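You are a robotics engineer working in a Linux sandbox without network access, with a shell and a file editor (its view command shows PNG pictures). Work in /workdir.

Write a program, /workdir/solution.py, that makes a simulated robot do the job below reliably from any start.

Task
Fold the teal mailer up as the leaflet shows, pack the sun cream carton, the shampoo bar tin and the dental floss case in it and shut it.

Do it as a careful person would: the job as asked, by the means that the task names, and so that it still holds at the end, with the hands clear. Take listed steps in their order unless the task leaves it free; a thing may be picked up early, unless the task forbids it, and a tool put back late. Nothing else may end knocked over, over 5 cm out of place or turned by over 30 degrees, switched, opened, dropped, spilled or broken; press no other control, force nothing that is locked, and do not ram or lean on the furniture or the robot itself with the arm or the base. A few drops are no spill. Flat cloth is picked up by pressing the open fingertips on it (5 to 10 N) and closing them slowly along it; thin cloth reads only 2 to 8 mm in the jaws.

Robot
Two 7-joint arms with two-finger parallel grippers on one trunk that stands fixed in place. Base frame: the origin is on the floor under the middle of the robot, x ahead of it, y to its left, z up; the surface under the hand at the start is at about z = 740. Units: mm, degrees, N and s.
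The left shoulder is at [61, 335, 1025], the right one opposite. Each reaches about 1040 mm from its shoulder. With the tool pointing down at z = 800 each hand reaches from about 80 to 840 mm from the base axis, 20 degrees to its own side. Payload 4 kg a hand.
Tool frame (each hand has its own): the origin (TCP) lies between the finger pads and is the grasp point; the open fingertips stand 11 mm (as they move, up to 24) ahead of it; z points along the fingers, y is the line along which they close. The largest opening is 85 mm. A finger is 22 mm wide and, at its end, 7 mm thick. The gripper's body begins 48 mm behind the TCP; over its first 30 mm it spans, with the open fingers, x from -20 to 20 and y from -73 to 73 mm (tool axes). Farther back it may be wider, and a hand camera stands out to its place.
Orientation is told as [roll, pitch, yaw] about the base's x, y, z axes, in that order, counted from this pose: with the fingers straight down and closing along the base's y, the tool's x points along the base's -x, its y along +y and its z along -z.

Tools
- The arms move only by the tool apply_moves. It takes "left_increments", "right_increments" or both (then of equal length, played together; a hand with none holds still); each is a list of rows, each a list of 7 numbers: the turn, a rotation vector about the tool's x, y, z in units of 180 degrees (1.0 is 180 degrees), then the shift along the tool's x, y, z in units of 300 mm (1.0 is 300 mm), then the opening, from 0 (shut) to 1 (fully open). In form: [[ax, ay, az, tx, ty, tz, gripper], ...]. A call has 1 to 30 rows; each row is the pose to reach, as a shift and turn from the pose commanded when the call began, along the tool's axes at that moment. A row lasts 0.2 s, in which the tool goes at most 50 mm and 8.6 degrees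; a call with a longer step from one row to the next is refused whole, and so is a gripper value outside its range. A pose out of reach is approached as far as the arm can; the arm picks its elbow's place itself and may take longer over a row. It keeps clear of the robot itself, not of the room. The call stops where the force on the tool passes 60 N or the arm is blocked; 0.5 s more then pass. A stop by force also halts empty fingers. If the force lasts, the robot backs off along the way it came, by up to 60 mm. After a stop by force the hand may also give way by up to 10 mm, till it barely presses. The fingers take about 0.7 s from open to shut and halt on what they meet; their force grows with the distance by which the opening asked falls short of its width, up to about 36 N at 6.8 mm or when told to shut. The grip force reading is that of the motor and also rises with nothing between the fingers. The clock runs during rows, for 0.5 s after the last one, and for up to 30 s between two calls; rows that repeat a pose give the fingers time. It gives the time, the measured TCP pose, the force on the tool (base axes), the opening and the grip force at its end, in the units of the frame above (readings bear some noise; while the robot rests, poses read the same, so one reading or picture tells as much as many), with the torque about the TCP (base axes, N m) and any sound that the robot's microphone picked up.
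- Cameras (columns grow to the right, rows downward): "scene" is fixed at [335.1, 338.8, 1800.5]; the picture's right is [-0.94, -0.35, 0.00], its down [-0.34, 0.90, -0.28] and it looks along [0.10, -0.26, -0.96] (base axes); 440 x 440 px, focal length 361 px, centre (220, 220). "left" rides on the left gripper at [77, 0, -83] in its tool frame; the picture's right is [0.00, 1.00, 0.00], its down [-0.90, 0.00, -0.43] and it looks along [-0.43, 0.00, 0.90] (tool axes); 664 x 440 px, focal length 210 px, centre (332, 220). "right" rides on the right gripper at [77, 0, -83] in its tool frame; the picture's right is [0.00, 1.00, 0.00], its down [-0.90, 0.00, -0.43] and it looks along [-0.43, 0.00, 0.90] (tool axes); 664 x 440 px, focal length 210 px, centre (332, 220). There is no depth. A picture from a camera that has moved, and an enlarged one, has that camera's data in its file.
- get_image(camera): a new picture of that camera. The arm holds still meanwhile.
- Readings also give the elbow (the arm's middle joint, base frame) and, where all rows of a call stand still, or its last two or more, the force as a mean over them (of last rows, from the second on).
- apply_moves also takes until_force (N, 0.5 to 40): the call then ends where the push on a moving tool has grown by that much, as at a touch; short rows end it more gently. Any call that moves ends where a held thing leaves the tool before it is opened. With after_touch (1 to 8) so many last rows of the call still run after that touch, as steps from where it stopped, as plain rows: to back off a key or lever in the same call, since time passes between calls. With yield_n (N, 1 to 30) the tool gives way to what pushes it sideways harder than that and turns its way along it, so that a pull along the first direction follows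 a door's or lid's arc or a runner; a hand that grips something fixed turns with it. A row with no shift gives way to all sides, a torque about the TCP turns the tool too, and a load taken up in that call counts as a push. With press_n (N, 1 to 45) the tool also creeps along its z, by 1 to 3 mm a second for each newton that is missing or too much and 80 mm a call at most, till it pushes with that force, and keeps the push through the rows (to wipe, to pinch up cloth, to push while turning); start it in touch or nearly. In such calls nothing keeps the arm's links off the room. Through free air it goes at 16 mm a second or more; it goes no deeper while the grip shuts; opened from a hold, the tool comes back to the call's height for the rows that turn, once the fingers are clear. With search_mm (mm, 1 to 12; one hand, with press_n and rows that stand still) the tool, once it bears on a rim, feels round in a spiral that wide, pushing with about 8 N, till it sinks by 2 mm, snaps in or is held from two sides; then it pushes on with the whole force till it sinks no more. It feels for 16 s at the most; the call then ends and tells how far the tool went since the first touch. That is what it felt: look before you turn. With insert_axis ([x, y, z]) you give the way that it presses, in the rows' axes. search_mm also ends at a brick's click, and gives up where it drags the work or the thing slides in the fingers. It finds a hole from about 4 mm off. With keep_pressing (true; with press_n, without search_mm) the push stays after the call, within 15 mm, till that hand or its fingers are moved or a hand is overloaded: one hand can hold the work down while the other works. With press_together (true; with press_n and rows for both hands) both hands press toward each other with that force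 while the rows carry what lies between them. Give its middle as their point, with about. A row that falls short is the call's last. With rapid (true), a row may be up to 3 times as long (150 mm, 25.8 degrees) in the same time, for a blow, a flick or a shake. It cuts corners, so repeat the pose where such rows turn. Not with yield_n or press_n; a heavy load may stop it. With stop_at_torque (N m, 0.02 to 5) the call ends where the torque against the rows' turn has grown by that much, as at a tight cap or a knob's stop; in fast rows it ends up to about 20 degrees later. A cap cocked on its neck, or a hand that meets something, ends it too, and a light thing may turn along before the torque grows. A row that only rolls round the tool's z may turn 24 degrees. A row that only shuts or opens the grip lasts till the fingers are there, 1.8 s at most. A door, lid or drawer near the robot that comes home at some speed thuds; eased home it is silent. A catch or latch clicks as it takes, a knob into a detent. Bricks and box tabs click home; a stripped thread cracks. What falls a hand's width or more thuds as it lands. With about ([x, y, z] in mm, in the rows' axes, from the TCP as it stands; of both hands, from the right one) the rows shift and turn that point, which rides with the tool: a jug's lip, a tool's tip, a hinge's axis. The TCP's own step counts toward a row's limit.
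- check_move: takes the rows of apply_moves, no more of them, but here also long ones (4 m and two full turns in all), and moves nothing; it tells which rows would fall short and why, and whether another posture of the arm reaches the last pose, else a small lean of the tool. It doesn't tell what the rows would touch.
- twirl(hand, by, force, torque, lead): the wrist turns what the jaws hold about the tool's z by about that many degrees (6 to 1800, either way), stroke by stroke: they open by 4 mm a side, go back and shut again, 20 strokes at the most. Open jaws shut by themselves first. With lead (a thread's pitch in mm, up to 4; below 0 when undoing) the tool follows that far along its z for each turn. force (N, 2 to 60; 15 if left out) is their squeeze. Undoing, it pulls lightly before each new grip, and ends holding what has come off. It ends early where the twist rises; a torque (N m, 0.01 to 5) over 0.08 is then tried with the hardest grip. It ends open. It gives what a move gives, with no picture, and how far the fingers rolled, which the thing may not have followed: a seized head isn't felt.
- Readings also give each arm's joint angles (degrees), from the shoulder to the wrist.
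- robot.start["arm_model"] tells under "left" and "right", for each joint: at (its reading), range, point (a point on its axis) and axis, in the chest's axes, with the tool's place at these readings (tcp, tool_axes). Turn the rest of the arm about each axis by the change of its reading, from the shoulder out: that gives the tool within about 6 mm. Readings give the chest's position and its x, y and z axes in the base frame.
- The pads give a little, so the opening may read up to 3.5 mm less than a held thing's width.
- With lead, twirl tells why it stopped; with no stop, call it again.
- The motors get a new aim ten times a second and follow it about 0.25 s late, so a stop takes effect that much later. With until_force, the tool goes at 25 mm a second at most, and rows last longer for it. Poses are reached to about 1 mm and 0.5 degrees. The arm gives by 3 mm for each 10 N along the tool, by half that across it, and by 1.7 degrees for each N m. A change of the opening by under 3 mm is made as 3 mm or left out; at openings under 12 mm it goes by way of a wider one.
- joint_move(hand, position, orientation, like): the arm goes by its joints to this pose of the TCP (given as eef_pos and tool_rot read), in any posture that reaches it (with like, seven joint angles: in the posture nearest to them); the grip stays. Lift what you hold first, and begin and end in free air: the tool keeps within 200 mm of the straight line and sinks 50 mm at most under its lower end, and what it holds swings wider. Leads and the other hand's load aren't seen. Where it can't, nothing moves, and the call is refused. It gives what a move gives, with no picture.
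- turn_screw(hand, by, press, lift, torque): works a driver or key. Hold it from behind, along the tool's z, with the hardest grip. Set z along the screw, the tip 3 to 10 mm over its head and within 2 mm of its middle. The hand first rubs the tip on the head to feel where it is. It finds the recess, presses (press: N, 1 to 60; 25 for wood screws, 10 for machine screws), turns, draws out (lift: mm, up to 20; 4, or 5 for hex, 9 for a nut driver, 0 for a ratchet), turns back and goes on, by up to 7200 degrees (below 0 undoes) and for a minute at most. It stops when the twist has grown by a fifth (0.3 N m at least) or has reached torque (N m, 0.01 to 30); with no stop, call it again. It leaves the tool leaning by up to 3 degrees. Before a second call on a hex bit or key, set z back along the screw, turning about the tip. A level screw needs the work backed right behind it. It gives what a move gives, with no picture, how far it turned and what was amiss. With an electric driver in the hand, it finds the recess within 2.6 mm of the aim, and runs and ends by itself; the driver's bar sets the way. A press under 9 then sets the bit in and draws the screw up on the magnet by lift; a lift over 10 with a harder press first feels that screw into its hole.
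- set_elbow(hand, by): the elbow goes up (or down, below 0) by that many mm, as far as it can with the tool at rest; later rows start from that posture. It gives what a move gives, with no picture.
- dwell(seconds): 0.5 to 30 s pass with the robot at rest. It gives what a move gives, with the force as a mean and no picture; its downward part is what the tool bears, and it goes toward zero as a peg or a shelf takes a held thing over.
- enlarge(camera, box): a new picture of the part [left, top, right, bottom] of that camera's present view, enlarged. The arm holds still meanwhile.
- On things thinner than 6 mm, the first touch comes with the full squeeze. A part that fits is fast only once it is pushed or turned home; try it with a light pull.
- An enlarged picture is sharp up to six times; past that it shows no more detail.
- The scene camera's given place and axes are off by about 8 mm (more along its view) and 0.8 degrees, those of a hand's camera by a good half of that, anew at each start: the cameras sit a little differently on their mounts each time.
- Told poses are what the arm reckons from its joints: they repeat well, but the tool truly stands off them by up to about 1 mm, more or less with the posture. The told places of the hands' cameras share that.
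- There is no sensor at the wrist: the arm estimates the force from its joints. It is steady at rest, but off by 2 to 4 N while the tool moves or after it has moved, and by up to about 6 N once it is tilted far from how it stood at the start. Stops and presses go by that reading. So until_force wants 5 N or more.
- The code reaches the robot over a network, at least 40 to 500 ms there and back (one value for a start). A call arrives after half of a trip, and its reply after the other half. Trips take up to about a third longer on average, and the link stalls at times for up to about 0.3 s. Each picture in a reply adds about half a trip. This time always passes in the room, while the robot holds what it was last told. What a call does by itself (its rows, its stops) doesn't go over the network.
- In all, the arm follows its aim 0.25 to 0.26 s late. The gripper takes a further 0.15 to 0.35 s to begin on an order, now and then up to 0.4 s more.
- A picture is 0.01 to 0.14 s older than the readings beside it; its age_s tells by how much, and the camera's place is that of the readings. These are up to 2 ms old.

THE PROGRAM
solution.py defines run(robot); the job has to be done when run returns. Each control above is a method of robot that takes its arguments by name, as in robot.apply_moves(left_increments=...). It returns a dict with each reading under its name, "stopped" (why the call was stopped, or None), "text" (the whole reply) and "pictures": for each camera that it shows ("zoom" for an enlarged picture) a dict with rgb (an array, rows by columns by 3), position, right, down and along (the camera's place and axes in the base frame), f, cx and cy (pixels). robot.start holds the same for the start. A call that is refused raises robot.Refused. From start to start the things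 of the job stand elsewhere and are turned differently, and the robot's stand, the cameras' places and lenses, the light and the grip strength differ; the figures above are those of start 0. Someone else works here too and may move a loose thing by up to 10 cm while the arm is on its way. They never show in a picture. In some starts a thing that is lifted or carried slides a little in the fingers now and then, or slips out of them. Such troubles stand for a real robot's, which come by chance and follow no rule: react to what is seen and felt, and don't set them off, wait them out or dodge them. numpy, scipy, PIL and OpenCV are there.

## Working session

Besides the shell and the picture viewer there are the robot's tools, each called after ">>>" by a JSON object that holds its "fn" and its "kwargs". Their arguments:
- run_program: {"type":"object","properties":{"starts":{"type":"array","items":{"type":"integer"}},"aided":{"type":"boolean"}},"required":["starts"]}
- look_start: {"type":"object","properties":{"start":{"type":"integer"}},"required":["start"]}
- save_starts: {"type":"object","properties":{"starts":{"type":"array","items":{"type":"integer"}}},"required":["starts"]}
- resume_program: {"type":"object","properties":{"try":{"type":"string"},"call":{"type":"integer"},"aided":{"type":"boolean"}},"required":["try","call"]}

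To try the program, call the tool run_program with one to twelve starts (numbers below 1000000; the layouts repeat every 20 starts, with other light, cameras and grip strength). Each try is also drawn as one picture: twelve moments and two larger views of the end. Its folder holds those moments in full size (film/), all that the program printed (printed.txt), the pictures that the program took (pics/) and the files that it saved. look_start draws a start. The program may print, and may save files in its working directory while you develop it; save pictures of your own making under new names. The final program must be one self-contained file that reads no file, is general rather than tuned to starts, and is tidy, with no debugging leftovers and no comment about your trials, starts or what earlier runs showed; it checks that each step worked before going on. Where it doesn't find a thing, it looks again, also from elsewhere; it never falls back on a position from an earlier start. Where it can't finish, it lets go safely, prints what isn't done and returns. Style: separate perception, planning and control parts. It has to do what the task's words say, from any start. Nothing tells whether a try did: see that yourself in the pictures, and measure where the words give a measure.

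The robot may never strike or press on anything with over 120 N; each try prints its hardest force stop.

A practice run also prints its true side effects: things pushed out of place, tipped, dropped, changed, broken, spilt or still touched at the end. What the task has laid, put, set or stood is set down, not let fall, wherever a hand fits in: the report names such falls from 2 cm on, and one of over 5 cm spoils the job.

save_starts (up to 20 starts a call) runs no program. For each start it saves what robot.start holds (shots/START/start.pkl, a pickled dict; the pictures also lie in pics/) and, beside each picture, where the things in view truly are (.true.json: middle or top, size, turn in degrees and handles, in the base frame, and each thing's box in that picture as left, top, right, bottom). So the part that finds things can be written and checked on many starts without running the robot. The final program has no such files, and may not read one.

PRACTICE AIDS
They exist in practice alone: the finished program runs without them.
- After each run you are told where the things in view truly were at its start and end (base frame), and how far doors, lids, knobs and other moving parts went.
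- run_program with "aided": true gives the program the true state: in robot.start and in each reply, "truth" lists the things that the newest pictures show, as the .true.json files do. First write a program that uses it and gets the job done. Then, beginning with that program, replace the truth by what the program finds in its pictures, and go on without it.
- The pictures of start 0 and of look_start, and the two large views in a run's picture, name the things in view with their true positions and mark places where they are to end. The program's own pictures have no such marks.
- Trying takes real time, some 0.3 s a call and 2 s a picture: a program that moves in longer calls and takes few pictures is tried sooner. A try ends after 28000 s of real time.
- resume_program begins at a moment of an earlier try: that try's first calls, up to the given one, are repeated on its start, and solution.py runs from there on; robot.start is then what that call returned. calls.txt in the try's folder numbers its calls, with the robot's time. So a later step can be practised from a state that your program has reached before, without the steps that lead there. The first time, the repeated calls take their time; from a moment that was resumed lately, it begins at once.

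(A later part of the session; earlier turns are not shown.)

>>> {"fn": "run_program", "kwargs": {"starts": [16,20,21,22,23,24,25,27,28,29], "aided": true}}

```text
start 16: the program ran to its end; ended at 562 s after 318 calls; force stops 0; side effects: none; picture: runs/043_start16/film.png
truly, at the start (base frame, mm): teal mailer middle [391.0, 260.0, 741.0], turned -99.0 degrees; sun cream carton middle [580.0, -227.0, 756.0], turned 2.0 degrees; teal mailer inside top [395.0, 259.0, 743.0], turned -99.0 degrees; shampoo bar tin middle [570.0, -147.0, 755.0], turned -9.0 degrees; dental floss case middle [592.0, -62.0, 754.0], turned 5.0 degrees; teal mailer back wall middle [493.0, 243.0, 741.0], turned to -0.0 degrees (shut 90.0, open 0.0); teal mailer left back ear middle [513.0, 377.0, 741.0], turned to 0.0 degrees (shut 90.0, open 0.0); teal mailer lid middle [593.0, 227.0, 741.0], turned to -0.0 degrees (shut 90.0, open 0.0); teal mailer left outer wall middle [415.0, 403.0, 741.0], turned to 0.0 degrees (shut 90.0, open 0.0); teal mailer right back ear middle [469.0, 110.0, 741.0], turned to 0.0 degrees (shut 90.0, open 0.0); teal mailer left lid wing middle [614.0, 349.0, 741.0], turned to 0.0 degrees (shut 90.0, open 0.0); teal mailer left wall top middle [421.0, 442.0, 741.0], turned to 0.0 degrees (shut 90.0, open 0.0); teal mailer front wall middle [289.0, 277.0, 741.0], turned to 0.0 degrees (shut 90.0, open 0.0); teal mailer right outer wall middle [367.0, 117.0, 741.0], turned to 0.0 degrees (shut 90.0, open 0.0); teal mailer right lid wing middle [573.0, 104.0, 741.0], turned to 0.0 degrees (shut 90.0, open 0.0); teal mailer left front ear middle [313.0, 410.0, 741.0], turned to -0.0 degrees (shut 90.0, open 0.0)
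truly, at the end (base frame, mm): teal mailer front wall middle [446.0, 73.0, 778.0], turned to 89.3 degrees (shut 90.0, open 0.0); teal mailer back wall middle [447.0, 206.0, 778.0], turned to 91.0 degrees (shut 90.0, open 0.0); toiletry board middle [582.0, -142.0, 745.0], turned -1.0 degrees; teal mailer lid middle [447.0, 140.0, 812.0], turned to 91.0 degrees (shut 90.0, open 0.0); teal mailer right wall top middle [552.0, 139.0, 815.0], turned to 86.6 degrees (shut 90.0, open 0.0); teal mailer left wall top middle [341.0, 140.0, 815.0], turned to 90.1 degrees (shut 90.0, open 0.0); teal mailer right inner wall middle [548.0, 139.0, 779.0], turned to 92.8 degrees (shut 90.0, open 0.0); teal mailer left inner wall middle [345.0, 140.0, 778.0], turned to 89.3 degrees (shut 90.0, open 0.0); teal mailer right outer wall middle [555.0, 139.0, 778.0], turned to 89.6 degrees (shut 90.0, open 0.0); teal mailer left outer wall middle [338.0, 140.0, 778.0], turned to 89.6 degrees (shut 90.0, open 0.0)
truly, parts that move: teal mailer back wall turns from 90 (shut) to 0 (open) degrees: -0 at the start, -0.1 to 138.1 on the way, 91 at the end; teal mailer left back ear turns from 90 (shut) to 0 (open) degrees: 0 at the start, -5.2 to 160.5 on the way, 89.6 at the end; teal mailer lid turns from 90 (shut) to 0 (open) degrees: -0 at the start, -41.5 to 91 on the way, 91 at the end; teal mailer left outer wall turns from 90 (shut) to 0 (open) degrees: 0 at the start, 0 to 90.3 on the way, 89.6 at the end; teal mailer right back ear turns from 90 (shut) to 0 (open) degrees: 0 at the start, -0.9 to 159.2 on the way, 89.6 at the end; teal mailer left lid wing turns from 90 (shut) to 0 (open) degrees: 0 at the start, -1.2 to 168.4 on the way, 89.3 at the end; teal mailer left wall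 top turns from 90 (shut) to 0 (open) degrees: 0 at the start, 0 to 99.6 on the way, 90.1 at the end; teal mailer front wall turns from 90 (shut) to 0 (open) degrees: 0 at the start, 0 to 140.6 on the way, 89.3 at the end
Could not pack the dental floss case: the fingers missed it
Could not pack the dental floss case: stopped in row 6 (right hand): the held thing left the tool; the commanded pose is now the measured one
The mailer is folded, packed and shut.

start 20: the program ran to its end; ended at 537 s after 286 calls; force stops 0; side effects: none; picture: runs/043_start20/film.png
truly, at the start (base frame, mm): teal mailer middle [355.0, 145.0, 741.0], turned -99.0 degrees; sun cream carton middle [333.0, -232.0, 756.0], turned -76.0 degrees; teal mailer inside top [359.0, 145.0, 743.0], turned -99.0 degrees; shampoo bar tin middle [410.0, -205.0, 755.0], turned -87.0 degrees; dental floss case middle [497.0, -209.0, 754.0], turned -73.0 degrees; toiletry board middle [417.0, -216.0, 745.0], turned -79.0 degrees; teal mailer lid middle [557.0, 114.0, 741.0], turned to 0.0 degrees (shut 90.0, open 0.0); teal mailer back wall middle [457.0, 130.0, 741.0], turned to -0.0 degrees (shut 90.0, open 0.0); teal mailer left lid wing middle [576.0, 237.0, 741.0], turned to 0.0 degrees (shut 90.0, open 0.0); teal mailer tuck flap middle [653.0, 99.0, 741.0], turned to -0.0 degrees (shut 90.0, open 0.0); teal mailer left back ear middle [476.0, 263.0, 741.0], turned to 0.0 degrees (shut 90.0, open 0.0); teal mailer right lid wing middle [538.0, -9.0, 741.0], turned to 0.0 degrees (shut 90.0, open 0.0); teal mailer right back ear middle [435.0, -4.0, 741.0], turned to 0.0 degrees (shut 90.0, open 0.0); teal mailer left outer wall middle [377.0, 289.0, 741.0], turned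 to 0.0 degrees (shut 90.0, open 0.0); teal mailer right outer wall middle [332.0, 2.0, 741.0], turned to 0.0 degrees (shut 90.0, open 0.0); teal mailer left wall top middle [383.0, 328.0, 741.0], turned to 0.0 degrees (shut 90.0, open 0.0)
truly, at the end (base frame, mm): toiletry board middle [417.0, -216.0, 745.0], turned -79.0 degrees; teal mailer back wall middle [451.0, 206.0, 778.0], turned to 91.0 degrees (shut 90.0, open 0.0); teal mailer front wall middle [448.0, 73.0, 778.0], turned to 89.3 degrees (shut 90.0, open 0.0); teal mailer tuck flap middle [448.0, 76.0, 777.0], turned to 88.7 degrees (shut 90.0, open 0.0); teal mailer lid middle [450.0, 140.0, 812.0], turned to 91.0 degrees (shut 90.0, open 0.0); teal mailer left wall top middle [345.0, 142.0, 815.0], turned to 87.5 degrees (shut 90.0, open 0.0); teal mailer right wall top middle [555.0, 138.0, 814.0], turned to 91.5 degrees (shut 90.0, open 0.0); teal mailer left lid wing middle [352.0, 142.0, 785.0], turned to 89.2 degrees (shut 90.0, open 0.0); teal mailer left inner wall middle [348.0, 142.0, 779.0], turned to 92.0 degrees (shut 90.0, open 0.0); teal mailer right inner wall middle [551.0, 138.0, 778.0], turned to 88.0 degrees (shut 90.0, open 0.0); teal mailer left outer wall middle [341.0, 142.0, 778.0], turned to 89.6 degrees (shut 90.0, open 0.0); teal mailer right outer wall middle [558.0, 138.0, 778.0], turned to 89.6 degrees (shut 90.0, open 0.0); mailer leaflet middle [844.0, 245.0, 873.0], turned -92.0 degrees
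truly, parts that move: teal mailer lid turns from 90 (shut) to 0 (open) degrees: 0 at the start, -43.9 to 91 on the way, 91 at the end; teal mailer back wall turns from 90 (shut) to 0 (open) degrees: -0 at the start, -0 to 141.2 on the way, 91 at the end; teal mailer left lid wing turns from 90 (shut) to 0 (open) degrees: 0 at the start, -1.3 to 165.7 on the way, 89.2 at the end; teal mailer tuck flap turns from 90 (shut) to 0 (open) degrees: -0 at the start, -0 to 111.3 on the way, 88.7 at the end; teal mailer left back ear turns from 90 (shut) to 0 (open) degrees: 0 at the start, -10.8 to 162.5 on the way, 89.6 at the end; teal mailer right lid wing turns from 90 (shut) to 0 (open) degrees: 0 at the start, 0 to 167.6 on the way, 89.2 at the end; teal mailer right back ear turns from 90 (shut) to 0 (open) degrees: 0 at the start, -0.6 to 159.5 on the way, 89.6 at the end; teal mailer left outer wall turns from 90 (shut) to 0 (open) degrees: 0 at the start, -0.1 to 90.3 on the way, 89.6 at the end
The mailer is folded, packed and shut.

start 21: the program ran to its end; ended at 527 s after 284 calls; force stops 0; side effects: none; picture: runs/043_start21/film.png
truly, at the start (base frame, mm): teal mailer middle [427.0, 112.0, 741.0], turned -105.0 degrees; sun cream carton middle [396.0, -327.0, 756.0], turned -70.0 degrees; teal mailer inside top [431.0, 111.0, 743.0], turned -105.0 degrees; shampoo bar tin middle [469.0, -292.0, 755.0], turned -81.0 degrees; dental floss case middle [556.0, -286.0, 754.0], turned -67.0 degrees; toiletry board middle [477.0, -302.0, 745.0], turned -73.0 degrees; teal mailer back wall middle [527.0, 86.0, 741.0], turned to -0.0 degrees (shut 90.0, open 0.0); teal mailer front wall middle [328.0, 139.0, 741.0], turned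 to 0.0 degrees (shut 90.0, open 0.0); teal mailer right outer wall middle [390.0, -28.0, 741.0], turned to 0.0 degrees (shut 90.0, open 0.0); teal mailer left outer wall middle [464.0, 252.0, 741.0], turned to 0.0 degrees (shut 90.0, open 0.0); teal mailer right back ear middle [491.0, -45.0, 741.0], turned to 0.0 degrees (shut 90.0, open 0.0); teal mailer left back ear middle [560.0, 216.0, 741.0], turned to 0.0 degrees (shut 90.0, open 0.0); teal mailer right front ear middle [294.0, 8.0, 741.0], turned to -0.0 degrees (shut 90.0, open 0.0); teal mailer lid middle [625.0, 59.0, 741.0], turned to 0.0 degrees (shut 90.0, open 0.0); teal mailer left front ear middle [363.0, 269.0, 741.0], turned to -0.0 degrees (shut 90.0, open 0.0); teal mailer right wall top middle [379.0, -67.0, 741.0], turned to 0.0 degrees (shut 90.0, open 0.0)
truly, at the end (base frame, mm): teal mailer front wall middle [448.0, 73.0, 778.0], turned to 89.3 degrees (shut 90.0, open 0.0); teal mailer back wall middle [449.0, 206.0, 778.0], turned to 91.0 degrees (shut 90.0, open 0.0); teal mailer lid middle [448.0, 140.0, 812.0], turned to 91.0 degrees (shut 90.0, open 0.0); toiletry board middle [477.0, -302.0, 745.0], turned -73.0 degrees; teal mailer right wall top middle [553.0, 139.0, 814.0], turned to 91.3 degrees (shut 90.0, open 0.0); teal mailer left wall top middle [343.0, 141.0, 815.0], turned to 85.5 degrees (shut 90.0, open 0.0); teal mailer left lid wing middle [351.0, 141.0, 785.0], turned to 89.7 degrees (shut 90.0, open 0.0); teal mailer left inner wall middle [347.0, 141.0, 779.0], turned to 94.0 degrees (shut 90.0, open 0.0); teal mailer right inner wall middle [550.0, 139.0, 778.0], turned to 88.2 degrees (shut 90.0, open 0.0); teal mailer right outer wall middle [557.0, 139.0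, 778.0], turned to 89.6 degrees (shut 90.0, open 0.0); teal mailer left outer wall middle [340.0, 141.0, 778.0], turned to 89.6 degrees (shut 90.0, open 0.0)
truly, parts that move: teal mailer back wall turns from 90 (shut) to 0 (open) degrees: -0 at the start, -0 to 140.2 on the way, 91 at the end; teal mailer front wall turns from 90 (shut) to 0 (open) degrees: 0 at the start, 0 to 141.9 on the way, 89.3 at the end; teal mailer right outer wall turns from 90 (shut) to 0 (open) degrees: 0 at the start, -0.8 to 90.3 on the way, 89.6 at the end; teal mailer left outer wall turns from 90 (shut) to 0 (open) degrees: 0 at the start, -0.1 to 90.3 on the way, 89.6 at the end; teal mailer right back ear turns from 90 (shut) to 0 (open) degrees: 0 at the start, -0.8 to 161.1 on the way, 89.6 at the end; teal mailer left back ear turns from 90 (shut) to 0 (open) degrees: 0 at the start, -8.7 to 160.2 on the way, 89.6 at the end; teal mailer right front ear turns from 90 (shut) to 0 (open) degrees: -0 at the start, -14.1 to 160.3 on the way, 89.6 at the end; teal mailer lid turns from 90 (shut) to 0 (open) degrees: 0 at the start, -43.5 to 91 on the way, 91 at the end
The mailer is folded, packed and shut.

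start 22: the program ran to its end; ended at 534 s after 285 calls; force stops 0; side effects: none; picture: runs/043_start22/film.png
truly, at the start (base frame, mm): teal mailer middle [430.0, 208.0, 741.0], turned -113.0 degrees; sun cream carton middle [575.0, -291.0, 756.0], turned 4.0 degrees; teal mailer inside top [434.0, 207.0, 743.0], turned -113.0 degrees; shampoo bar tin middle [561.0, -211.0, 755.0], turned -7.0 degrees; dental floss case middle [580.0, -125.0, 754.0], turned 7.0 degrees; teal mailer back wall middle [525.0, 168.0, 741.0], turned to -0.0 degrees (shut 90.0, open 0.0); teal mailer left back ear middle [576.0, 293.0, 741.0], turned to 0.0 degrees (shut 90.0, open 0.0); teal mailer lid middle [618.0, 129.0, 741.0], turned to 0.0 degrees (shut 90.0, open 0.0); toiletry board middle [573.0, -206.0, 745.0], turned 1.0 degrees; teal mailer left outer wall middle [486.0, 342.0, 741.0], turned to 0.0 degrees (shut 90.0, open 0.0); teal mailer right back ear middle [471.0, 44.0, 741.0], turned to 0.0 degrees (shut 90.0, open 0.0); teal mailer left lid wing middle [667.0, 244.0, 741.0], turned to 0.0 degrees (shut 90.0, open 0.0); teal mailer front wall middle [335.0, 248.0, 741.0], turned to 0.0 degrees (shut 90.0, open 0.0); teal mailer left wall top middle [502.0, 379.0, 741.0], turned to 0.0 degrees (shut 90.0, open 0.0); teal mailer right outer wall middle [374.0, 75.0, 741.0], turned to 0.0 degrees (shut 90.0, open 0.0); teal mailer right lid wing middle [571.0, 14.0, 741.0], turned to 0.0 degrees (shut 90.0, open 0.0)
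truly, at the end (base frame, mm): teal mailer middle [448.0, 139.0, 741.0], turned 0.0 degrees; teal mailer front wall middle [448.0, 72.0, 778.0], turned to 89.3 degrees (shut 90.0, open 0.0); teal mailer back wall middle [448.0, 205.0, 778.0], turned to 91.0 degrees (shut 90.0, open 0.0); toiletry board middle [573.0, -206.0, 745.0], turned 1.0 degrees; teal mailer lid middle [448.0, 140.0, 812.0], turned to 91.0 degrees (shut 90.0, open 0.0); teal mailer left wall top middle [343.0, 140.0, 814.0], turned to 90.5 degrees (shut 90.0, open 0.0); teal mailer right wall top middle [553.0, 139.0, 815.0], turned to 88.3 degrees (shut 90.0, open 0.0); teal mailer left inner wall middle [346.0, 140.0, 778.0], turned to 88.9 degrees (shut 90.0, open 0.0); teal mailer right inner wall middle [549.0, 139.0, 779.0], turned to 91.2 degrees (shut 90.0, open 0.0); teal mailer left outer wall middle [339.0, 140.0, 778.0], turned to 89.6 degrees (shut 90.0, open 0.0); teal mailer right outer wall middle [556.0, 139.0, 778.0], turned to 89.6 degrees (shut 90.0, open 0.0)
truly, parts that move: teal mailer back wall turns from 90 (shut) to 0 (open) degrees: -0 at the start, -0 to 138.7 on the way, 91 at the end; teal mailer left back ear turns from 90 (shut) to 0 (open) degrees: 0 at the start, -6.2 to 160.8 on the way, 89.6 at the end; teal mailer lid turns from 90 (shut) to 0 (open) degrees: 0 at the start, -41.8 to 91 on the way, 91 at the end; teal mailer left outer wall turns from 90 (shut) to 0 (open) degrees: 0 at the start, 0 to 90.3 on the way, 89.6 at the end; teal mailer right back ear turns from 90 (shut) to 0 (open) degrees: 0 at the start, -0.8 to 159.4 on the way, 89.6 at the end; teal mailer left lid wing turns from 90 (shut) to 0 (open) degrees: 0 at the start, -0.3 to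 165.3 on the way, 90.5 at the end; teal mailer front wall turns from 90 (shut) to 0 (open) degrees: 0 at the start, 0 to 140.7 on the way, 89.3 at the end; teal mailer left wall top turns from 90 (shut) to 0 (open) degrees: 0 at the start, 0 to 99.4 on the way, 90.5 at the end
The mailer is folded, packed and shut.

start 23: the program ran to its end; ended at 531 s after 285 calls; force stops 0; side effects: none; picture: runs/043_start23/film.png
truly, at the start (base frame, mm): teal mailer middle [399.0, 183.0, 741.0], turned -119.0 degrees; sun cream carton middle [351.0, -182.0, 756.0], turned -88.0 degrees; teal mailer inside top [402.0, 181.0, 743.0], turned -119.0 degrees; shampoo bar tin middle [431.0, -170.0, 755.0], turned -99.0 degrees; dental floss case middle [516.0, -191.0, 754.0], turned -85.0 degrees; teal mailer left outer wall middle [469.0, 310.0, 741.0], turned to 0.0 degrees (shut 90.0, open 0.0); teal mailer left back ear middle [553.0, 252.0, 741.0], turned to 0.0 degrees (shut 90.0, open 0.0); teal mailer left wall top middle [489.0, 344.0, 741.0], turned to 0.0 degrees (shut 90.0, open 0.0); teal mailer back wall middle [489.0, 133.0, 741.0], turned to -0.0 degrees (shut 90.0, open 0.0); teal mailer left inner wall middle [508.0, 379.0, 741.0], turned to 0.0 degrees (shut 90.0, open 0.0); teal mailer left front ear middle [375.0, 350.0, 741.0], turned to -0.0 degrees (shut 90.0, open 0.0); teal mailer left lid wing middle [639.0, 192.0, 741.0], turned to 0.0 degrees (shut 90.0, open 0.0); teal mailer front wall middle [309.0, 233.0, 741.0], turned to 0.0 degrees (shut 90.0, open 0.0); teal mailer lid middle [578.0, 84.0, 741.0], turned to 0.0 degrees (shut 90.0, open 0.0); toiletry board middle [436.0, -183.0, 745.0], turned -91.0 degrees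; teal mailer right back ear middle [422.0, 15.0, 741.0], turned to 0.0 degrees (shut 90.0, open 0.0)
truly, at the end (base frame, mm): toiletry board middle [436.0, -183.0, 745.0], turned -91.0 degrees; teal mailer back wall middle [450.0, 207.0, 778.0], turned to 90.9 degrees (shut 90.0, open 0.0); teal mailer front wall middle [449.0, 75.0, 778.0], turned to 89.3 degrees (shut 90.0, open 0.0); teal mailer tuck flap middle [449.0, 78.0, 777.0], turned to 88.5 degrees (shut 90.0, open 0.0); teal mailer lid middle [450.0, 142.0, 812.0], turned to 91.1 degrees (shut 90.0, open 0.0); teal mailer left wall top middle [344.0, 143.0, 815.0], turned to 87.1 degrees (shut 90.0, open 0.0); teal mailer right wall top middle [555.0, 140.0, 815.0], turned to 88.7 degrees (shut 90.0, open 0.0); teal mailer left lid wing middle [353.0, 143.0, 785.0], turned to 89.8 degrees (shut 90.0, open 0.0); teal mailer left inner wall middle [348.0, 143.0, 779.0], turned to 92.3 degrees (shut 90.0, open 0.0); teal mailer right inner wall middle [551.0, 140.0, 779.0], turned to 90.8 degrees (shut 90.0, open 0.0); teal mailer left outer wall middle [341.0, 143.0, 778.0], turned to 89.6 degrees (shut 90.0, open 0.0); teal mailer right outer wall middle [558.0, 140.0, 778.0], turned to 89.6 degrees (shut 90.0, open 0.0)
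truly, parts that move: teal mailer left outer wall turns from 90 (shut) to 0 (open) degrees: 0 at the start, 0 to 90.3 on the way, 89.6 at the end; teal mailer left back ear turns from 90 (shut) to 0 (open) degrees: 0 at the start, -8.5 to 160.4 on the way, 89.6 at the end; teal mailer left wall top turns from 90 (shut) to 0 (open) degrees: 0 at the start, -0.1 to 99.5 on the way, 87.1 at the end; teal mailer back wall turns from 90 (shut) to 0 (open) degrees: -0 at the start, -0 to 140.1 on the way, 90.9 at the end; teal mailer left inner wall turns from 90 (shut) to 0 (open) degrees: 0 at the start, 0 to 108.4 on the way, 92.3 at the end; teal mailer left front ear turns from 90 (shut) to 0 (open) degrees: -0 at the start, -13 to 159.9 on the way, 89.6 at the end; teal mailer left lid wing turns from 90 (shut) to 0 (open) degrees: 0 at the start, -1 to 166.2 on the way, 89.8 at the end; teal mailer front wall turns from 90 (shut) to 0 (open) degrees: 0 at the start, 0 to 141.3 on the way, 89.3 at the end
The mailer is folded, packed and shut.

start 24: the program ran to its end; ended at 513 s after 284 calls; force stops 0; side effects: none; picture: runs/043_start24/film.png
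truly, at the start (base frame, mm): teal mailer middle [474.0, 240.0, 741.0], turned -61.0 degrees; sun cream carton middle [429.0, -153.0, 756.0], turned -86.0 degrees; teal mailer inside top [477.0, 242.0, 743.0], turned -61.0 degrees; shampoo bar tin middle [508.0, -140.0, 755.0], turned -97.0 degrees; dental floss case middle [594.0, -159.0, 754.0], turned -83.0 degrees; teal mailer back wall middle [564.0, 289.0, 741.0], turned to -0.0 degrees (shut 90.0, open 0.0); teal mailer front wall middle [384.0, 190.0, 741.0], turned to 0.0 degrees (shut 90.0, open 0.0); teal mailer left outer wall middle [404.0, 367.0, 741.0], turned to 0.0 degrees (shut 90.0, open 0.0); toiletry board middle [514.0, -152.0, 745.0], turned -89.0 degrees; teal mailer right outer wall middle [543.0, 112.0, 741.0], turned to 0.0 degrees (shut 90.0, open 0.0); teal mailer left back ear middle [499.0, 407.0, 741.0], turned to 0.0 degrees (shut 90.0, open 0.0); teal mailer right back ear middle [628.0, 170.0, 741.0], turned to 0.0 degrees (shut 90.0, open 0.0); teal mailer left front ear middle [320.0, 310.0, 741.0], turned to -0.0 degrees (shut 90.0, open 0.0); teal mailer right front ear middle [449.0, 72.0, 741.0], turned to -0.0 degrees (shut 90.0, open 0.0); teal mailer left wall top middle [385.0, 402.0, 741.0], turned to 0.0 degrees (shut 90.0, open 0.0); teal mailer right wall top middle [562.0, 77.0, 741.0], turned to 0.0 degrees (shut 90.0, open 0.0)
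truly, at the end (base frame, mm): toiletry board middle [514.0, -152.0, 745.0], turned -89.0 degrees; teal mailer back wall middle [445.0, 207.0, 778.0], turned to 90.8 degrees (shut 90.0, open 0.0); teal mailer front wall middle [446.0, 74.0, 778.0], turned to 89.3 degrees (shut 90.0, open 0.0); teal mailer tuck flap middle [446.0, 78.0, 777.0], turned to 88.4 degrees (shut 90.0, open 0.0); teal mailer lid middle [446.0, 142.0, 812.0], turned to 91.2 degrees (shut 90.0, open 0.0); teal mailer left wall top middle [340.0, 141.0, 815.0], turned to 88.0 degrees (shut 90.0, open 0.0); teal mailer right wall top middle [551.0, 142.0, 814.0], turned to 92.2 degrees (shut 90.0, open 0.0); teal mailer left lid wing middle [348.0, 142.0, 785.0], turned to 89.2 degrees (shut 90.0, open 0.0); teal mailer left inner wall middle [344.0, 141.0, 779.0], turned to 91.4 degrees (shut 90.0, open 0.0); teal mailer right inner wall middle [547.0, 142.0, 778.0], turned to 87.2 degrees (shut 90.0, open 0.0); teal mailer left outer wall middle [337.0, 141.0, 778.0], turned to 89.6 degrees (shut 90.0, open 0.0); teal mailer right outer wall middle [554.0, 142.0, 778.0], turned to 89.6 degrees (shut 90.0, open 0.0)
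truly, parts that move: teal mailer back wall turns from 90 (shut) to 0 (open) degrees: -0 at the start, -0 to 139.3 on the way, 90.8 at the end; teal mailer front wall turns from 90 (shut) to 0 (open) degrees: 0 at the start, 0 to 140.1 on the way, 89.3 at the end; teal mailer left outer wall turns from 90 (shut) to 0 (open) degrees: 0 at the start, 0 to 90.3 on the way, 89.6 at the end; teal mailer right outer wall turns from 90 (shut) to 0 (open) degrees: 0 at the start, -1 to 90.3 on the way, 89.6 at the end; teal mailer left back ear turns from 90 (shut) to 0 (open) degrees: 0 at the start, -6.8 to 161.6 on the way, 89.6 at the end; teal mailer right back ear turns from 90 (shut) to 0 (open) degrees: 0 at the start, -0.8 to 158 on the way, 89.6 at the end; teal mailer left front ear turns from 90 (shut) to 0 (open) degrees: -0 at the start, -10.4 to 160 on the way, 89.6 at the end; teal mailer right front ear turns from 90 (shut) to 0 (open) degrees: -0 at the start, -10.4 to 158.7 on the way, 89.6 at the end
The mailer is folded, packed and shut.

start 25: the program ran to its end; ended at 632 s after 324 calls; force stops 1, the hardest at 60 N; side effects: none; picture: runs/043_start25/film.png
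truly, at the start (base frame, mm): teal mailer middle [402.0, 168.0, 741.0], turned -120.0 degrees; sun cream carton middle [422.0, -209.0, 756.0], turned -83.0 degrees; teal mailer inside top [405.0, 166.0, 743.0], turned -120.0 degrees; shampoo bar tin middle [501.0, -191.0, 755.0], turned -94.0 degrees; dental floss case middle [587.0, -205.0, 754.0], turned -80.0 degrees; toiletry board middle [507.0, -202.0, 745.0], turned -86.0 degrees; teal mailer right lid wing middle [518.0, -42.0, 741.0], turned to 0.0 degrees (shut 90.0, open 0.0); teal mailer left back ear middle [557.0, 235.0, 741.0], turned to 0.0 degrees (shut 90.0, open 0.0); teal mailer left outer wall middle [474.0, 294.0, 741.0], turned to 0.0 degrees (shut 90.0, open 0.0); teal mailer left wall top middle [494.0, 329.0, 741.0], turned to 0.0 degrees (shut 90.0, open 0.0); teal mailer back wall middle [491.0, 117.0, 741.0], turned to -0.0 degrees (shut 90.0, open 0.0); teal mailer left inner wall middle [514.0, 363.0, 741.0], turned to 0.0 degrees (shut 90.0, open 0.0); teal mailer right back ear middle [423.0, 1.0, 741.0], turned to 0.0 degrees (shut 90.0, open 0.0); teal mailer left front ear middle [381.0, 336.0, 741.0], turned to -0.0 degrees (shut 90.0, open 0.0); teal mailer left lid wing middle [642.0, 174.0, 741.0], turned to 0.0 degrees (shut 90.0, open 0.0); teal mailer front wall middle [313.0, 220.0, 741.0], turned to 0.0 degrees (shut 90.0, open 0.0)
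truly, at the end (base frame, mm): toiletry board middle [507.0, -202.0, 745.0], turned -86.0 degrees; teal mailer back wall middle [448.0, 209.0, 778.0], turned to 91.0 degrees (shut 90.0, open 0.0); teal mailer front wall middle [448.0, 77.0, 778.0], turned to 89.3 degrees (shut 90.0, open 0.0); teal mailer tuck flap middle [448.0, 80.0, 777.0], turned to 88.6 degrees (shut 90.0, open 0.0); teal mailer lid middle [448.0, 144.0, 812.0], turned to 91.0 degrees (shut 90.0, open 0.0); teal mailer right wall top middle [553.0, 144.0, 815.0], turned to 88.0 degrees (shut 90.0, open 0.0); teal mailer left wall top middle [342.0, 143.0, 815.0], turned to 86.0 degrees (shut 90.0, open 0.0); teal mailer left lid wing middle [350.0, 144.0, 785.0], turned to 89.3 degrees (shut 90.0, open 0.0); teal mailer right inner wall middle [549.0, 144.0, 779.0], turned to 91.5 degrees (shut 90.0, open 0.0); teal mailer left inner wall middle [346.0, 143.0, 779.0], turned to 93.4 degrees (shut 90.0, open 0.0); teal mailer right outer wall middle [556.0, 144.0, 778.0], turned to 89.6 degrees (shut 90.0, open 0.0); teal mailer left outer wall middle [339.0, 143.0, 778.0], turned to 89.6 degrees (shut 90.0, open 0.0)
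truly, parts that move: teal mailer right lid wing turns from 90 (shut) to 0 (open) degrees: 0 at the start, 0 to 165.5 on the way, 89.2 at the end; teal mailer left back ear turns from 90 (shut) to 0 (open) degrees: 0 at the start, -10.1 to 160.3 on the way, 89.6 at the end; teal mailer left outer wall turns from 90 (shut) to 0 (open) degrees: 0 at the start, 0 to 90.3 on the way, 89.6 at the end; teal mailer left wall top turns from 90 (shut) to 0 (open) degrees: 0 at the start, 0 to 99.1 on the way, 86 at the end; teal mailer back wall turns from 90 (shut) to 0 (open) degrees: -0 at the start, -0 to 140.9 on the way, 91 at the end; teal mailer left inner wall turns from 90 (shut) to 0 (open) degrees: 0 at the start, 0 to 110.3 on the way, 93.4 at the end; teal mailer right back ear turns from 90 (shut) to 0 (open) degrees: 0 at the start, -0.7 to 161.8 on the way, 89.6 at the end; teal mailer left front ear turns from 90 (shut) to 0 (open) degrees: -0 at the start, -17 to 160.6 on the way, 89.6 at the end
Could not lock the right wall: stopped in row 4 (left hand): the force on the tool passed its limit at 60 N (the readings are from after the stop); the commanded pose is now the measured one
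Could not lock the right wall: it does not look right
The mailer is folded, packed and shut.

start 27: the program ran to its end; ended at 670 s after 309 calls; force stops 0; side effects: none; picture: runs/043_start27/film.png
truly, at the start (base frame, mm): teal mailer middle [402.0, 225.0, 741.0], turned -113.0 degrees; sun cream carton middle [345.0, -215.0, 756.0], turned -77.0 degrees; teal mailer inside top [405.0, 224.0, 743.0], turned -113.0 degrees; shampoo bar tin middle [422.0, -189.0, 755.0], turned -88.0 degrees; dental floss case middle [509.0, -195.0, 754.0], turned -74.0 degrees; teal mailer back wall middle [496.0, 185.0, 741.0], turned to -0.0 degrees (shut 90.0, open 0.0); toiletry board middle [429.0, -200.0, 745.0], turned -80.0 degrees; teal mailer lid middle [590.0, 145.0, 741.0], turned to 0.0 degrees (shut 90.0, open 0.0); teal mailer left back ear middle [548.0, 310.0, 741.0], turned to 0.0 degrees (shut 90.0, open 0.0); teal mailer right back ear middle [442.0, 61.0, 741.0], turned to 0.0 degrees (shut 90.0, open 0.0); teal mailer left lid wing middle [639.0, 259.0, 741.0], turned to 0.0 degrees (shut 90.0, open 0.0); teal mailer right lid wing middle [541.0, 30.0, 741.0], turned to 0.0 degrees (shut 90.0, open 0.0); teal mailer left outer wall middle [458.0, 359.0, 741.0], turned to 0.0 degrees (shut 90.0, open 0.0); teal mailer tuck flap middle [680.0, 107.0, 741.0], turned to -0.0 degrees (shut 90.0, open 0.0); teal mailer right outer wall middle [345.0, 92.0, 741.0], turned to 0.0 degrees (shut 90.0, open 0.0); teal mailer left wall top middle [474.0, 395.0, 741.0], turned to 0.0 degrees (shut 90.0, open 0.0)
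truly, at the end (base frame, mm): toiletry board middle [429.0, -200.0, 745.0], turned -80.0 degrees; teal mailer back wall middle [448.0, 204.0, 778.0], turned to 91.0 degrees (shut 90.0, open 0.0); teal mailer front wall middle [446.0, 72.0, 778.0], turned to 89.3 degrees (shut 90.0, open 0.0); teal mailer tuck flap middle [446.0, 75.0, 777.0], turned to 88.7 degrees (shut 90.0, open 0.0); teal mailer lid middle [447.0, 139.0, 812.0], turned to 91.0 degrees (shut 90.0, open 0.0); teal mailer left wall top middle [342.0, 141.0, 815.0], turned to 88.8 degrees (shut 90.0, open 0.0); teal mailer right wall top middle [552.0, 136.0, 814.0], turned to 90.6 degrees (shut 90.0, open 0.0); teal mailer left lid wing middle [350.0, 141.0, 785.0], turned to 89.5 degrees (shut 90.0, open 0.0); teal mailer left inner wall middle [346.0, 141.0, 779.0], turned to 90.6 degrees (shut 90.0, open 0.0); teal mailer left outer wall middle [339.0, 141.0, 778.0], turned to 89.6 degrees (shut 90.0, open 0.0); teal mailer right inner wall middle [548.0, 136.0, 778.0], turned to 88.9 degrees (shut 90.0, open 0.0); teal mailer right outer wall middle [556.0, 136.0, 778.0], turned to 89.6 degrees (shut 90.0, open 0.0)
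truly, parts that move: teal mailer back wall turns from 90 (shut) to 0 (open) degrees: -0 at the start, -0 to 140.1 on the way, 91 at the end; teal mailer lid turns from 90 (shut) to 0 (open) degrees: 0 at the start, -43.5 to 91 on the way, 91 at the end; teal mailer left back ear turns from 90 (shut) to 0 (open) degrees: 0 at the start, -8.5 to 160.7 on the way, 89.6 at the end; teal mailer right back ear turns from 90 (shut) to 0 (open) degrees: 0 at the start, -0.7 to 161 on the way, 89.6 at the end; teal mailer left lid wing turns from 90 (shut) to 0 (open) degrees: 0 at the start, -1.6 to 165.6 on the way, 89.5 at the end; teal mailer right lid wing turns from 90 (shut) to 0 (open) degrees: 0 at the start, 0 to 166.6 on the way, 90.1 at the end; teal mailer left outer wall turns from 90 (shut) to 0 (open) degrees: 0 at the start, -0.1 to 90.3 on the way, 89.6 at the end; teal mailer tuck flap turns from 90 (shut) to 0 (open) degrees: -0 at the start, -0 to 112 on the way, 88.7 at the end
Could not pack the sun cream carton: stopped in row 10 (right hand): the held thing left the tool; the commanded pose is now the measured one
The mailer is folded, packed and shut.

start 28: the program ran to its end; ended at 552 s after 302 calls; force stops 0; side effects: none; picture: runs/043_start28/film.png
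truly, at the start (base frame, mm): teal mailer middle [448.0, 260.0, 741.0], turned -91.0 degrees; sun cream carton middle [404.0, -118.0, 756.0], turned -88.0 degrees; teal mailer inside top [452.0, 260.0, 743.0], turned -91.0 degrees; shampoo bar tin middle [485.0, -107.0, 755.0], turned -99.0 degrees; dental floss case middle [569.0, -129.0, 754.0], turned -85.0 degrees; toiletry board middle [489.0, -119.0, 745.0], turned -91.0 degrees; teal mailer back wall middle [551.0, 258.0, 741.0], turned to -0.0 degrees (shut 90.0, open 0.0); teal mailer left outer wall middle [451.0, 405.0, 741.0], turned to 0.0 degrees (shut 90.0, open 0.0); teal mailer front wall middle [346.0, 261.0, 741.0], turned to 0.0 degrees (shut 90.0, open 0.0); teal mailer left back ear middle [552.0, 393.0, 741.0], turned to 0.0 degrees (shut 90.0, open 0.0); teal mailer left front ear middle [349.0, 396.0, 741.0], turned to -0.0 degrees (shut 90.0, open 0.0); teal mailer left wall top middle [451.0, 445.0, 741.0], turned to 0.0 degrees (shut 90.0, open 0.0); teal mailer right inner wall middle [445.0, 36.0, 741.0], turned to 0.0 degrees (shut 90.0, open 0.0); teal mailer right outer wall middle [446.0, 115.0, 741.0], turned to 0.0 degrees (shut 90.0, open 0.0); teal mailer left inner wall middle [452.0, 484.0, 741.0], turned to 0.0 degrees (shut 90.0, open 0.0); teal mailer right wall top middle [445.0, 75.0, 741.0], turned to 0.0 degrees (shut 90.0, open 0.0)
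truly, at the end (base frame, mm): toiletry board middle [489.0, -119.0, 745.0], turned -91.0 degrees; teal mailer front wall middle [447.0, 70.0, 778.0], turned to 89.3 degrees (shut 90.0, open 0.0); teal mailer back wall middle [449.0, 203.0, 778.0], turned to 91.0 degrees (shut 90.0, open 0.0); teal mailer lid middle [448.0, 137.0, 812.0], turned to 91.0 degrees (shut 90.0, open 0.0); teal mailer right wall top middle [554.0, 136.0, 815.0], turned to 86.6 degrees (shut 90.0, open 0.0); teal mailer left wall top middle [343.0, 139.0, 815.0], turned to 88.6 degrees (shut 90.0, open 0.0); teal mailer left lid wing middle [351.0, 139.0, 785.0], turned to 89.2 degrees (shut 90.0, open 0.0); teal mailer right inner wall middle [550.0, 136.0, 779.0], turned to 92.8 degrees (shut 90.0, open 0.0); teal mailer left inner wall middle [347.0, 139.0, 779.0], turned to 90.9 degrees (shut 90.0, open 0.0); teal mailer right outer wall middle [557.0, 136.0, 778.0], turned to 89.6 degrees (shut 90.0, open 0.0); teal mailer left outer wall middle [340.0, 139.0, 778.0], turned to 89.6 degrees (shut 90.0, open 0.0)
truly, parts that move: teal mailer back wall turns from 90 (shut) to 0 (open) degrees: -0 at the start, -0.1 to 139.8 on the way, 91 at the end; teal mailer left outer wall turns from 90 (shut) to 0 (open) degrees: 0 at the start, -0.1 to 90.3 on the way, 89.6 at the end; teal mailer front wall turns from 90 (shut) to 0 (open) degrees: 0 at the start, 0 to 142.6 on the way, 89.3 at the end; teal mailer left back ear turns from 90 (shut) to 0 (open) degrees: 0 at the start, -7.8 to 160.6 on the way, 89.6 at the end; teal mailer left front ear turns from 90 (shut) to 0 (open) degrees: -0 at the start, -16.6 to 160.9 on the way, 89.6 at the end; teal mailer left wall top turns from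 90 (shut) to 0 (open) degrees: 0 at the start, 0 to 99.4 on the way, 88.6 at the end; teal mailer right inner wall turns from 90 (shut) to 0 (open) degrees: 0 at the start, 0 to 109.2 on the way, 92.8 at the end; teal mailer right outer wall turns from 90 (shut) to 0 (open) degrees: 0 at the start, -1 to 90.3 on the way, 89.6 at the end
Could not fold up the back wall: stopped in row 8 (right hand): the held thing left the tool; the commanded pose is now the measured one
The mailer is folded, packed and shut.

start 29: the program ran to its end; ended at 553 s after 302 calls; force stops 0; side effects: none; picture: runs/043_start29/film.png
truly, at the start (base frame, mm): teal mailer middle [448.0, 204.0, 741.0], turned -73.0 degrees; sun cream carton middle [586.0, -154.0, 756.0], turned 96.0 degrees; teal mailer inside top [452.0, 205.0, 743.0], turned -73.0 degrees; shampoo bar tin middle [507.0, -169.0, 755.0], turned 85.0 degrees; dental floss case middle [421.0, -153.0, 754.0], turned 99.0 degrees; toiletry board middle [501.0, -158.0, 745.0], turned 93.0 degrees; teal mailer right inner wall middle [515.0, -10.0, 741.0], turned to 0.0 degrees (shut 90.0, open 0.0); teal mailer back wall middle [547.0, 234.0, 741.0], turned to -0.0 degrees (shut 90.0, open 0.0); teal mailer right wall top middle [503.0, 27.0, 741.0], turned to 0.0 degrees (shut 90.0, open 0.0); teal mailer right back ear middle [585.0, 105.0, 741.0], turned to 0.0 degrees (shut 90.0, open 0.0); teal mailer right outer wall middle [491.0, 65.0, 741.0], turned to 0.0 degrees (shut 90.0, open 0.0); teal mailer lid middle [643.0, 264.0, 741.0], turned to 0.0 degrees (shut 90.0, open 0.0); teal mailer front wall middle [350.0, 173.0, 741.0], turned to 0.0 degrees (shut 90.0, open 0.0); teal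 mailer left back ear middle [505.0, 363.0, 741.0], turned to 0.0 degrees (shut 90.0, open 0.0); teal mailer right lid wing middle [681.0, 146.0, 741.0], turned to 0.0 degrees (shut 90.0, open 0.0); teal mailer right front ear middle [391.0, 45.0, 741.0], turned to -0.0 degrees (shut 90.0, open 0.0)
truly, at the end (base frame, mm): toiletry board middle [501.0, -158.0, 745.0], turned 93.0 degrees; teal mailer front wall middle [448.0, 71.0, 778.0], turned to 89.3 degrees (shut 90.0, open 0.0); teal mailer tuck flap middle [448.0, 74.0, 777.0], turned to 88.6 degrees (shut 90.0, open 0.0); teal mailer back wall middle [450.0, 204.0, 778.0], turned to 91.0 degrees (shut 90.0, open 0.0); teal mailer lid middle [449.0, 138.0, 812.0], turned to 91.1 degrees (shut 90.0, open 0.0); teal mailer right wall top middle [555.0, 136.0, 814.0], turned to 91.4 degrees (shut 90.0, open 0.0); teal mailer left wall top middle [344.0, 139.0, 815.0], turned to 88.9 degrees (shut 90.0, open 0.0); teal mailer left lid wing middle [352.0, 140.0, 785.0], turned to 89.2 degrees (shut 90.0, open 0.0); teal mailer right inner wall middle [551.0, 136.0, 778.0], turned to 88.0 degrees (shut 90.0, open 0.0); teal mailer left inner wall middle [348.0, 139.0, 779.0], turned to 90.6 degrees (shut 90.0, open 0.0); teal mailer right outer wall middle [558.0, 136.0, 778.0], turned to 89.6 degrees (shut 90.0, open 0.0); teal mailer left outer wall middle [341.0, 139.0, 778.0], turned to 89.6 degrees (shut 90.0, open 0.0)
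truly, parts that move: teal mailer right inner wall turns from 90 (shut) to 0 (open) degrees: 0 at the start, 0 to 109.4 on the way, 88 at the end; teal mailer back wall turns from 90 (shut) to 0 (open) degrees: -0 at the start, -0 to 138.3 on the way, 91 at the end; teal mailer right wall top turns from 90 (shut) to 0 (open) degrees: 0 at the start, -0.1 to 98.6 on the way, 91.4 at the end; teal mailer right back ear turns from 90 (shut) to 0 (open) degrees: 0 at the start, -0.8 to 159 on the way, 89.6 at the end; teal mailer right outer wall turns from 90 (shut) to 0 (open) degrees: 0 at the start, -0.4 to 90.3 on the way, 89.6 at the end; teal mailer lid turns from 90 (shut) to 0 (open) degrees: 0 at the start, -40.9 to 91.1 on the way, 91.1 at the end; teal mailer front wall turns from 90 (shut) to 0 (open) degrees: 0 at the start, 0 to 139.9 on the way, 89.3 at the end; teal mailer left back ear turns from 90 (shut) to 0 (open) degrees: 0 at the start, -5.5 to 160 on the way, 89.6 at the end
Could not pack the dental floss case: the fingers missed it
The mailer is folded, packed and shut.
```

```bash
cd /workdir/dev; ./sm 043 | cut -c1-200 | sed 's/ [A-Za-z]*=[-0-9]*//g' | grep -v "folded, packed"; sed -n '/== fold in the right ears/,/== crease the left/p' ../runs/043_start25/log.txt | cut -c1-190
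```

```text
043_start16: sun c[3 -39 13] shamp[-21 25 12] denta[37 23 11]
!! Could not pack the dental floss case: the fingers missed it
!! Could not pack the dental floss case: stopped in row 6 (right hand): the held thing left the tool; the commanded pose is now the measured one
043_start20: sun c[2 -40 13] shamp[-19 28 12] denta[38 24 11]
043_start21: sun c[5 -39 13] shamp[-17 27 12] denta[38 24 11]
043_start22: sun c[4 -39 13] shamp[-19 26 12] denta[33 25 11]
043_start23: sun c[4 -39 13] shamp[-17 28 12] denta[38 23 11]
043_start24: sun c[-2 -42 13] shamp[-23 24 12] denta[34 22 11]
043_start25: sun c[3 -37 13] shamp[-16 28 12] denta[39 25 11]
118 roll_wall R[-8 -99 9] F[0 -1 1] w28 [1 2 0 0]  stopped in row 4 (left hand): the force on the tool passed its limit at 60 
!! Could not lock the right wall: stopped in row 4 (left hand): the force on the tool passed its limit at 60 N (the readings are from after the stop); the commanded pose 
!! Could not lock the right wall: it does not look right
043_start27: sun c[8 -39 13] shamp[-16 28 12] denta[39 24 11]
!! Could not pack the sun cream carton: stopped in row 10 (right hand): the held thing left the tool; the commanded pose is now the measured one
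043_start28: sun c[-4 -42 13] shamp[-21 25 12] denta[35 21 11]
!! Could not fold up the back wall: stopped in row 8 (right hand): the held thing left the tool; the commanded pose is now the measured one
043_start29: sun c[5 -41 13] shamp[-17 28 12] denta[39 24 11]
!! Could not pack the dental floss case: the fingers missed it
== fold in the right ears call 70 t=151 edge 262
71 park L[95 266 233] F[0 2 -1] w85 [-1 0 -1 0]  
72 carry R[-33 5 34] F[-1 -1 4] w3 B=65 [40 30 -14 0]  
73 LOOK fit_ 1: s0.92 err[1.1 0.5 0.7] rFE=0/-5 0.0s
   EARS lBE=86/85 lFE=88/86
74 release R[-67 -41 35] F[0 0 3] w42 F=84 [0 1 -1 0]  
75 release R[-67 -75 119] F[2 -1 1] w42  
76 park R[0 -242 232] F[0 0 1] w85  
78 LOOK fit_ 2: s0.90 err[0.6 0.5 0.7] rFE=0/-5 0.1s
   EARS lBE=86/85 lFE=88/86
79 hold L[-67 41 40] F[0 0 -2] w51 [-1 0 -1 0]  
80 hold L[-67 39 36] F[0 0 -1] w3 F=90 [-1 1 -1 0]  
81 fold_ears R[155 -148 39] F[0 -2 2] w85 [-1 1 0 0]  
82 fold_ears R[67 -68 40] F[-1 -3 4] w70 B=78 rBE=130 [0 2 0 0]  
83 fold_ears R[58 -61 40] F[2 -1 2] w18 B=90 rBE=162 [-1 2 0 0]  
84 fold_ears R[58 -60 39] F[0 -1 3] w36 B=82 rBE=145 [0 1 0 0]  
85 fold_ears R[62 -190 40] F[0 -2 2] w85 B=73 rBE=86  
86 fold_ears R[-159 -149 40] F[2 -1 2] w85 q[-5 96 -58 130 21 -39 82]  
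87 fold_ears R[-70 -67 40] F[-2 -2 2] w70 q[-3 100 -66 109 25 -20 77] B=70 rFE=142  
88 fold_ears R[-60 -60 40] F[0 -2 2] w19 q[-4 100 -67 108 25 -18 76] rFE=162 [-1 1 -1 0]  
89 fold_ears R[-62 -61 40] F[1 -4 2] w36 q[-3 99 -67 108 25 -19 76] rFE=155 [0 1 0 0]  
90 fold_ears R[-64 -191 40] F[-1 0 2] w85 q[-11 79 -57 122 16 -17 72] rFE=88  
91 park R[0 -242 233] F[-1 -1 1] w85  
92 LOOK fit_ 1: s0.93 err[1.3 0.4 -0.2] rBE=85/86 rFE=86/88 0.1s
   EARS rBE=86/86 rFE=90/88
== crease the right wall call 92 t=191 edge 262
93 crease_wall R[-8 -295 74] F[0 -1 4] w0 [-1 0 0 0]  
94 crease_wall L[-67 54 90] F[0 0 -2] w3 lO=7 lW=3 B=68 lI=3 F=76 [-2 6 0 19]  
95 crease_wall R[-7 -214 58] F[1 -2 2] w0 [-3 5 0 19]  
96 crease_wall L[-67 39 37] F[1 1 0] w3 lO=1 lW=1 F=90 rI=5 rW=6 rO=27 [-1 1 0 0]  
97 crease_wall R[-8 -115 124] F[0 -2 3] w0 rBE=88 rO=86  
98 crease_wall R[-7 -290 170] F[1 0 0] w0 rBE=86 rI=1 rW=1  
99 park R[2 -242 233] F[-1 -2 2] w85 rO=40  
100 LOOK fit_ 1: s0.91 err[2.1 -0.7 -0.2] rO=40/40 rW=3/1 rI=1/1 0.1s
   EARS rBE=88/86 rFE=90/88
== lock the right wall call 100 t=212 edge 262
101 release L[-68 40 38] F[0 1 -1] w42 F=84 [-2 1 0 0]  
102 release L[-69 73 122] F[-1 2 -2] w42  
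103 park L[0 243 234] F[2 0 -4] w85  
105 LOOK fit_ 2: s0.90 err[0.8 0.2 0.1] 0.1s
   EARS lBE=86/85 lFE=86/86 rBE=86/86 rFE=88/88
106 hold R[-66 -40 39] F[1 0 2] w51 [-1 0 0 0]  
107 hold R[-66 -39 36] F[1 0 2] w3 F=90 [0 -2 0 0]  
108 roll_wall L[26 106 83] F[1 0 -2] w77 [1 -2 0 0]  
109 roll_wall L[0 107 71] F[1 0 5] w76 lBE=83 B=90 [0 -2 0 0]  
110 release R[-66 -40 37] F[1 -1 3] w42  
111 release R[-67 -72 121] F[1 -2 2] w42  
112 roll_wall R[-8 -218 58] F[0 -3 2] w0  
113 roll_wall R[-8 -114 124] F[0 -2 3] w0 rBE=89 rI=4 rW=4 rO=88  
114 roll_wall R[-8 -99 97] F[0 -3 4] w55 lBE=87 lFE=89 rI=12 rW=35 rO=90 rFE=90 [1 -1 0 1]  
115 roll_wall R[-8 -85 70] F[0 0 4] w61 rW=76 [1 -1 0 0]  
116 roll_wall R[-8 -87 49] F[2 -1 6] w47 rI=19 rW=99  
117 roll_wall R[-8 -93 15] F[-2 -4 14] w39 e7 rI=55  
118 roll_wall R[-8 -99 9] F[0 -1 1] w28 lBE=84 lFE=86 rI=99 rW=74 [1 2 0 0]  stopped in row 4 (left hand): the force on the tool passed its limit at 60 
!! Could not lock the right wall: stopped in row 4 (left hand): the force on the tool passed its limit at 60 N (the readings are from after the stop); the commanded pose is now the measured 
119 back_off L[0 106 74] F[1 -1 0] w85  
120 back_off L[0 106 145] F[2 -1 -1] w85 B=83  
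121 back_off L[0 106 229] F[2 -1 -2] w85  
122 back_off R[-8 -98 13] F[1 -1 2] w45  
123 back_off R[-7 -99 82] F[0 -1 2] w45  
124 back_off R[-7 -100 219] F[2 0 2] w45  
125 park L[1 242 233] F[-1 1 -1] w85 lI=1  
126 park R[0 -242 234] F[0 -1 2] w85  
128 LOOK fit_ 2: s0.92 err[-0.1 1.2 0.2] rO=90/89 rW=90/74 rI=90/99 0.2s
   EARS lBE=86/84 lFE=86/86
129 lock_wall R[-8 -105 100] F[1 -1 1] w0 [0 -1 0 0]  
130 lock_wall R[-9 -105 80] F[0 0 1] w0  
131 lock_wall R[-8 -105 77] F[2 -2 6] w0 e20 F=85 [1 0 0 0]  stopped in row 17 (right hand): the force on the tool changed by as much as
132 lock_wall R[-7 -104 121] F[2 -1 -2] w0  
133 lock_wall R[-38 -104 100] F[2 -1 1] w0  
134 lock_wall R[-38 -104 79] F[1 0 2] w0  
135 lock_wall R[-38 -103 78] F[1 -2 3] w0 e20  stopped in row 17 (right hand): the force on the tool changed by as much as
136 lock_wall R[-38 -105 121] F[2 -1 1] w0  
137 lock_wall R[30 -105 99] F[1 -2 2] w0  
138 lock_wall R[30 -105 79] F[2 -1 0] w0  
139 lock_wall R[30 -104 78] F[0 -2 4] w0 e20 rI=58 rW=68  stopped in row 16 (right hand): the force on the tool changed by as much as
140 lock_wall R[30 -105 120] F[2 0 1] w0 B=74 rBE=86 rI=55 rW=54 rO=51 rFE=88 [1 1 0 0]  
141 park R[0 -242 233] F[0 -1 2] w85  
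143 LOOK fit_ 2: s0.84 err[-0.1 0.3 0.4] B=73/74 rO=52/51 rW=66/54 rI=73/55 0.2s
   EARS lBE=84/84 lFE=86/86 rBE=90/86 rFE=78/88
!! Could not lock the right wall: it does not look right
145 LOOK fit_ 2: s0.87 err[0.4 0.3 0.4] rFE=78/88 rO=52/51 rW=61/54 rI=71/55 0.2s
   EARS lBE=84/84 lFE=86/86 rBE=88/86 rFE=80/88
146 hold R[-67 -40 39] F[-1 -2 0] w51 [0 0 0 0]  
147 hold R[-68 -40 35] F[-2 0 0] w3 F=90 [-1 0 1 0]  
148 roll_wall L[27 107 85] F[2 0 -1] w77  
149 roll_wall L[0 108 70] F[0 -1 4] w75 lBE=82 [-2 0 1 0]  
150 release R[-68 -40 37] F[1 -2 2] w42  
151 release R[-68 -75 120] F[0 -1 1] w42 B=90  
152 roll_wall R[-9 -149 51] F[-3 -2 3] w60  
153 roll_wall R[-10 -91 78] F[1 -2 2] w60 rBE=89 rO=83 [-2 0 1 1]  
154 roll_wall R[-10 -85 68] F[1 -4 2] w61 [-2 1 1 0]  
155 roll_wall R[-10 -87 48] F[0 -1 5] w50 rI=63 rW=62 rO=86 [-3 1 0 0]  
156 roll_wall R[-9 -94 8] F[0 -3 6] w38 rI=80 rW=80 rO=90 rFE=90  
157 roll_wall R[-9 -97 7] F[0 -2 2] w23 rI=92 rW=78  
158 roll_wall R[-9 -105 6] F[1 -2 1] w9 lBE=80 rI=109 rW=71 [-2 0 0 0]  
159 roll_wall R[-9 -104 9] F[2 -2 -1] w42 rI=102 rW=77 [-2 1 0 0]  
160 roll_wall R[-9 -104 99] F[0 -1 0] w42  
161 roll_wall L[1 105 71] F[-1 2 4] w75 lBE=85 lFE=89  
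162 roll_wall L[-1 103 160] F[0 -1 0] w75 lFE=86  
163 roll_wall L[2 242 234] F[-1 2 -2] w85 B=84  
164 lock_wall R[-9 -104 99] F[1 -1 1] w0  
165 lock_wall R[-9 -104 79] F[1 -1 2] w0  
166 lock_wall R[-9 -102 76] F[1 -2 2] w0 e18 B=87 F=88 rI=90 rW=90 click, click stopped in row 19 (right hand): the force on the tool changed by as much as
167 lock_wall R[-8 -105 121] F[3 0 1] w0  
168 park R[-1 -244 233] F[0 -1 2] w85  
170 LOOK fit_ 2: s0.91 err[-0.3 0.4 0.5] B=87/87 rFE=81/90 rO=90/90 rW=90/90 rI=90/90 0.2s
   EARS lBE=86/85 lFE=88/86
== crease the left wall call 170 t=350 edge 262
```

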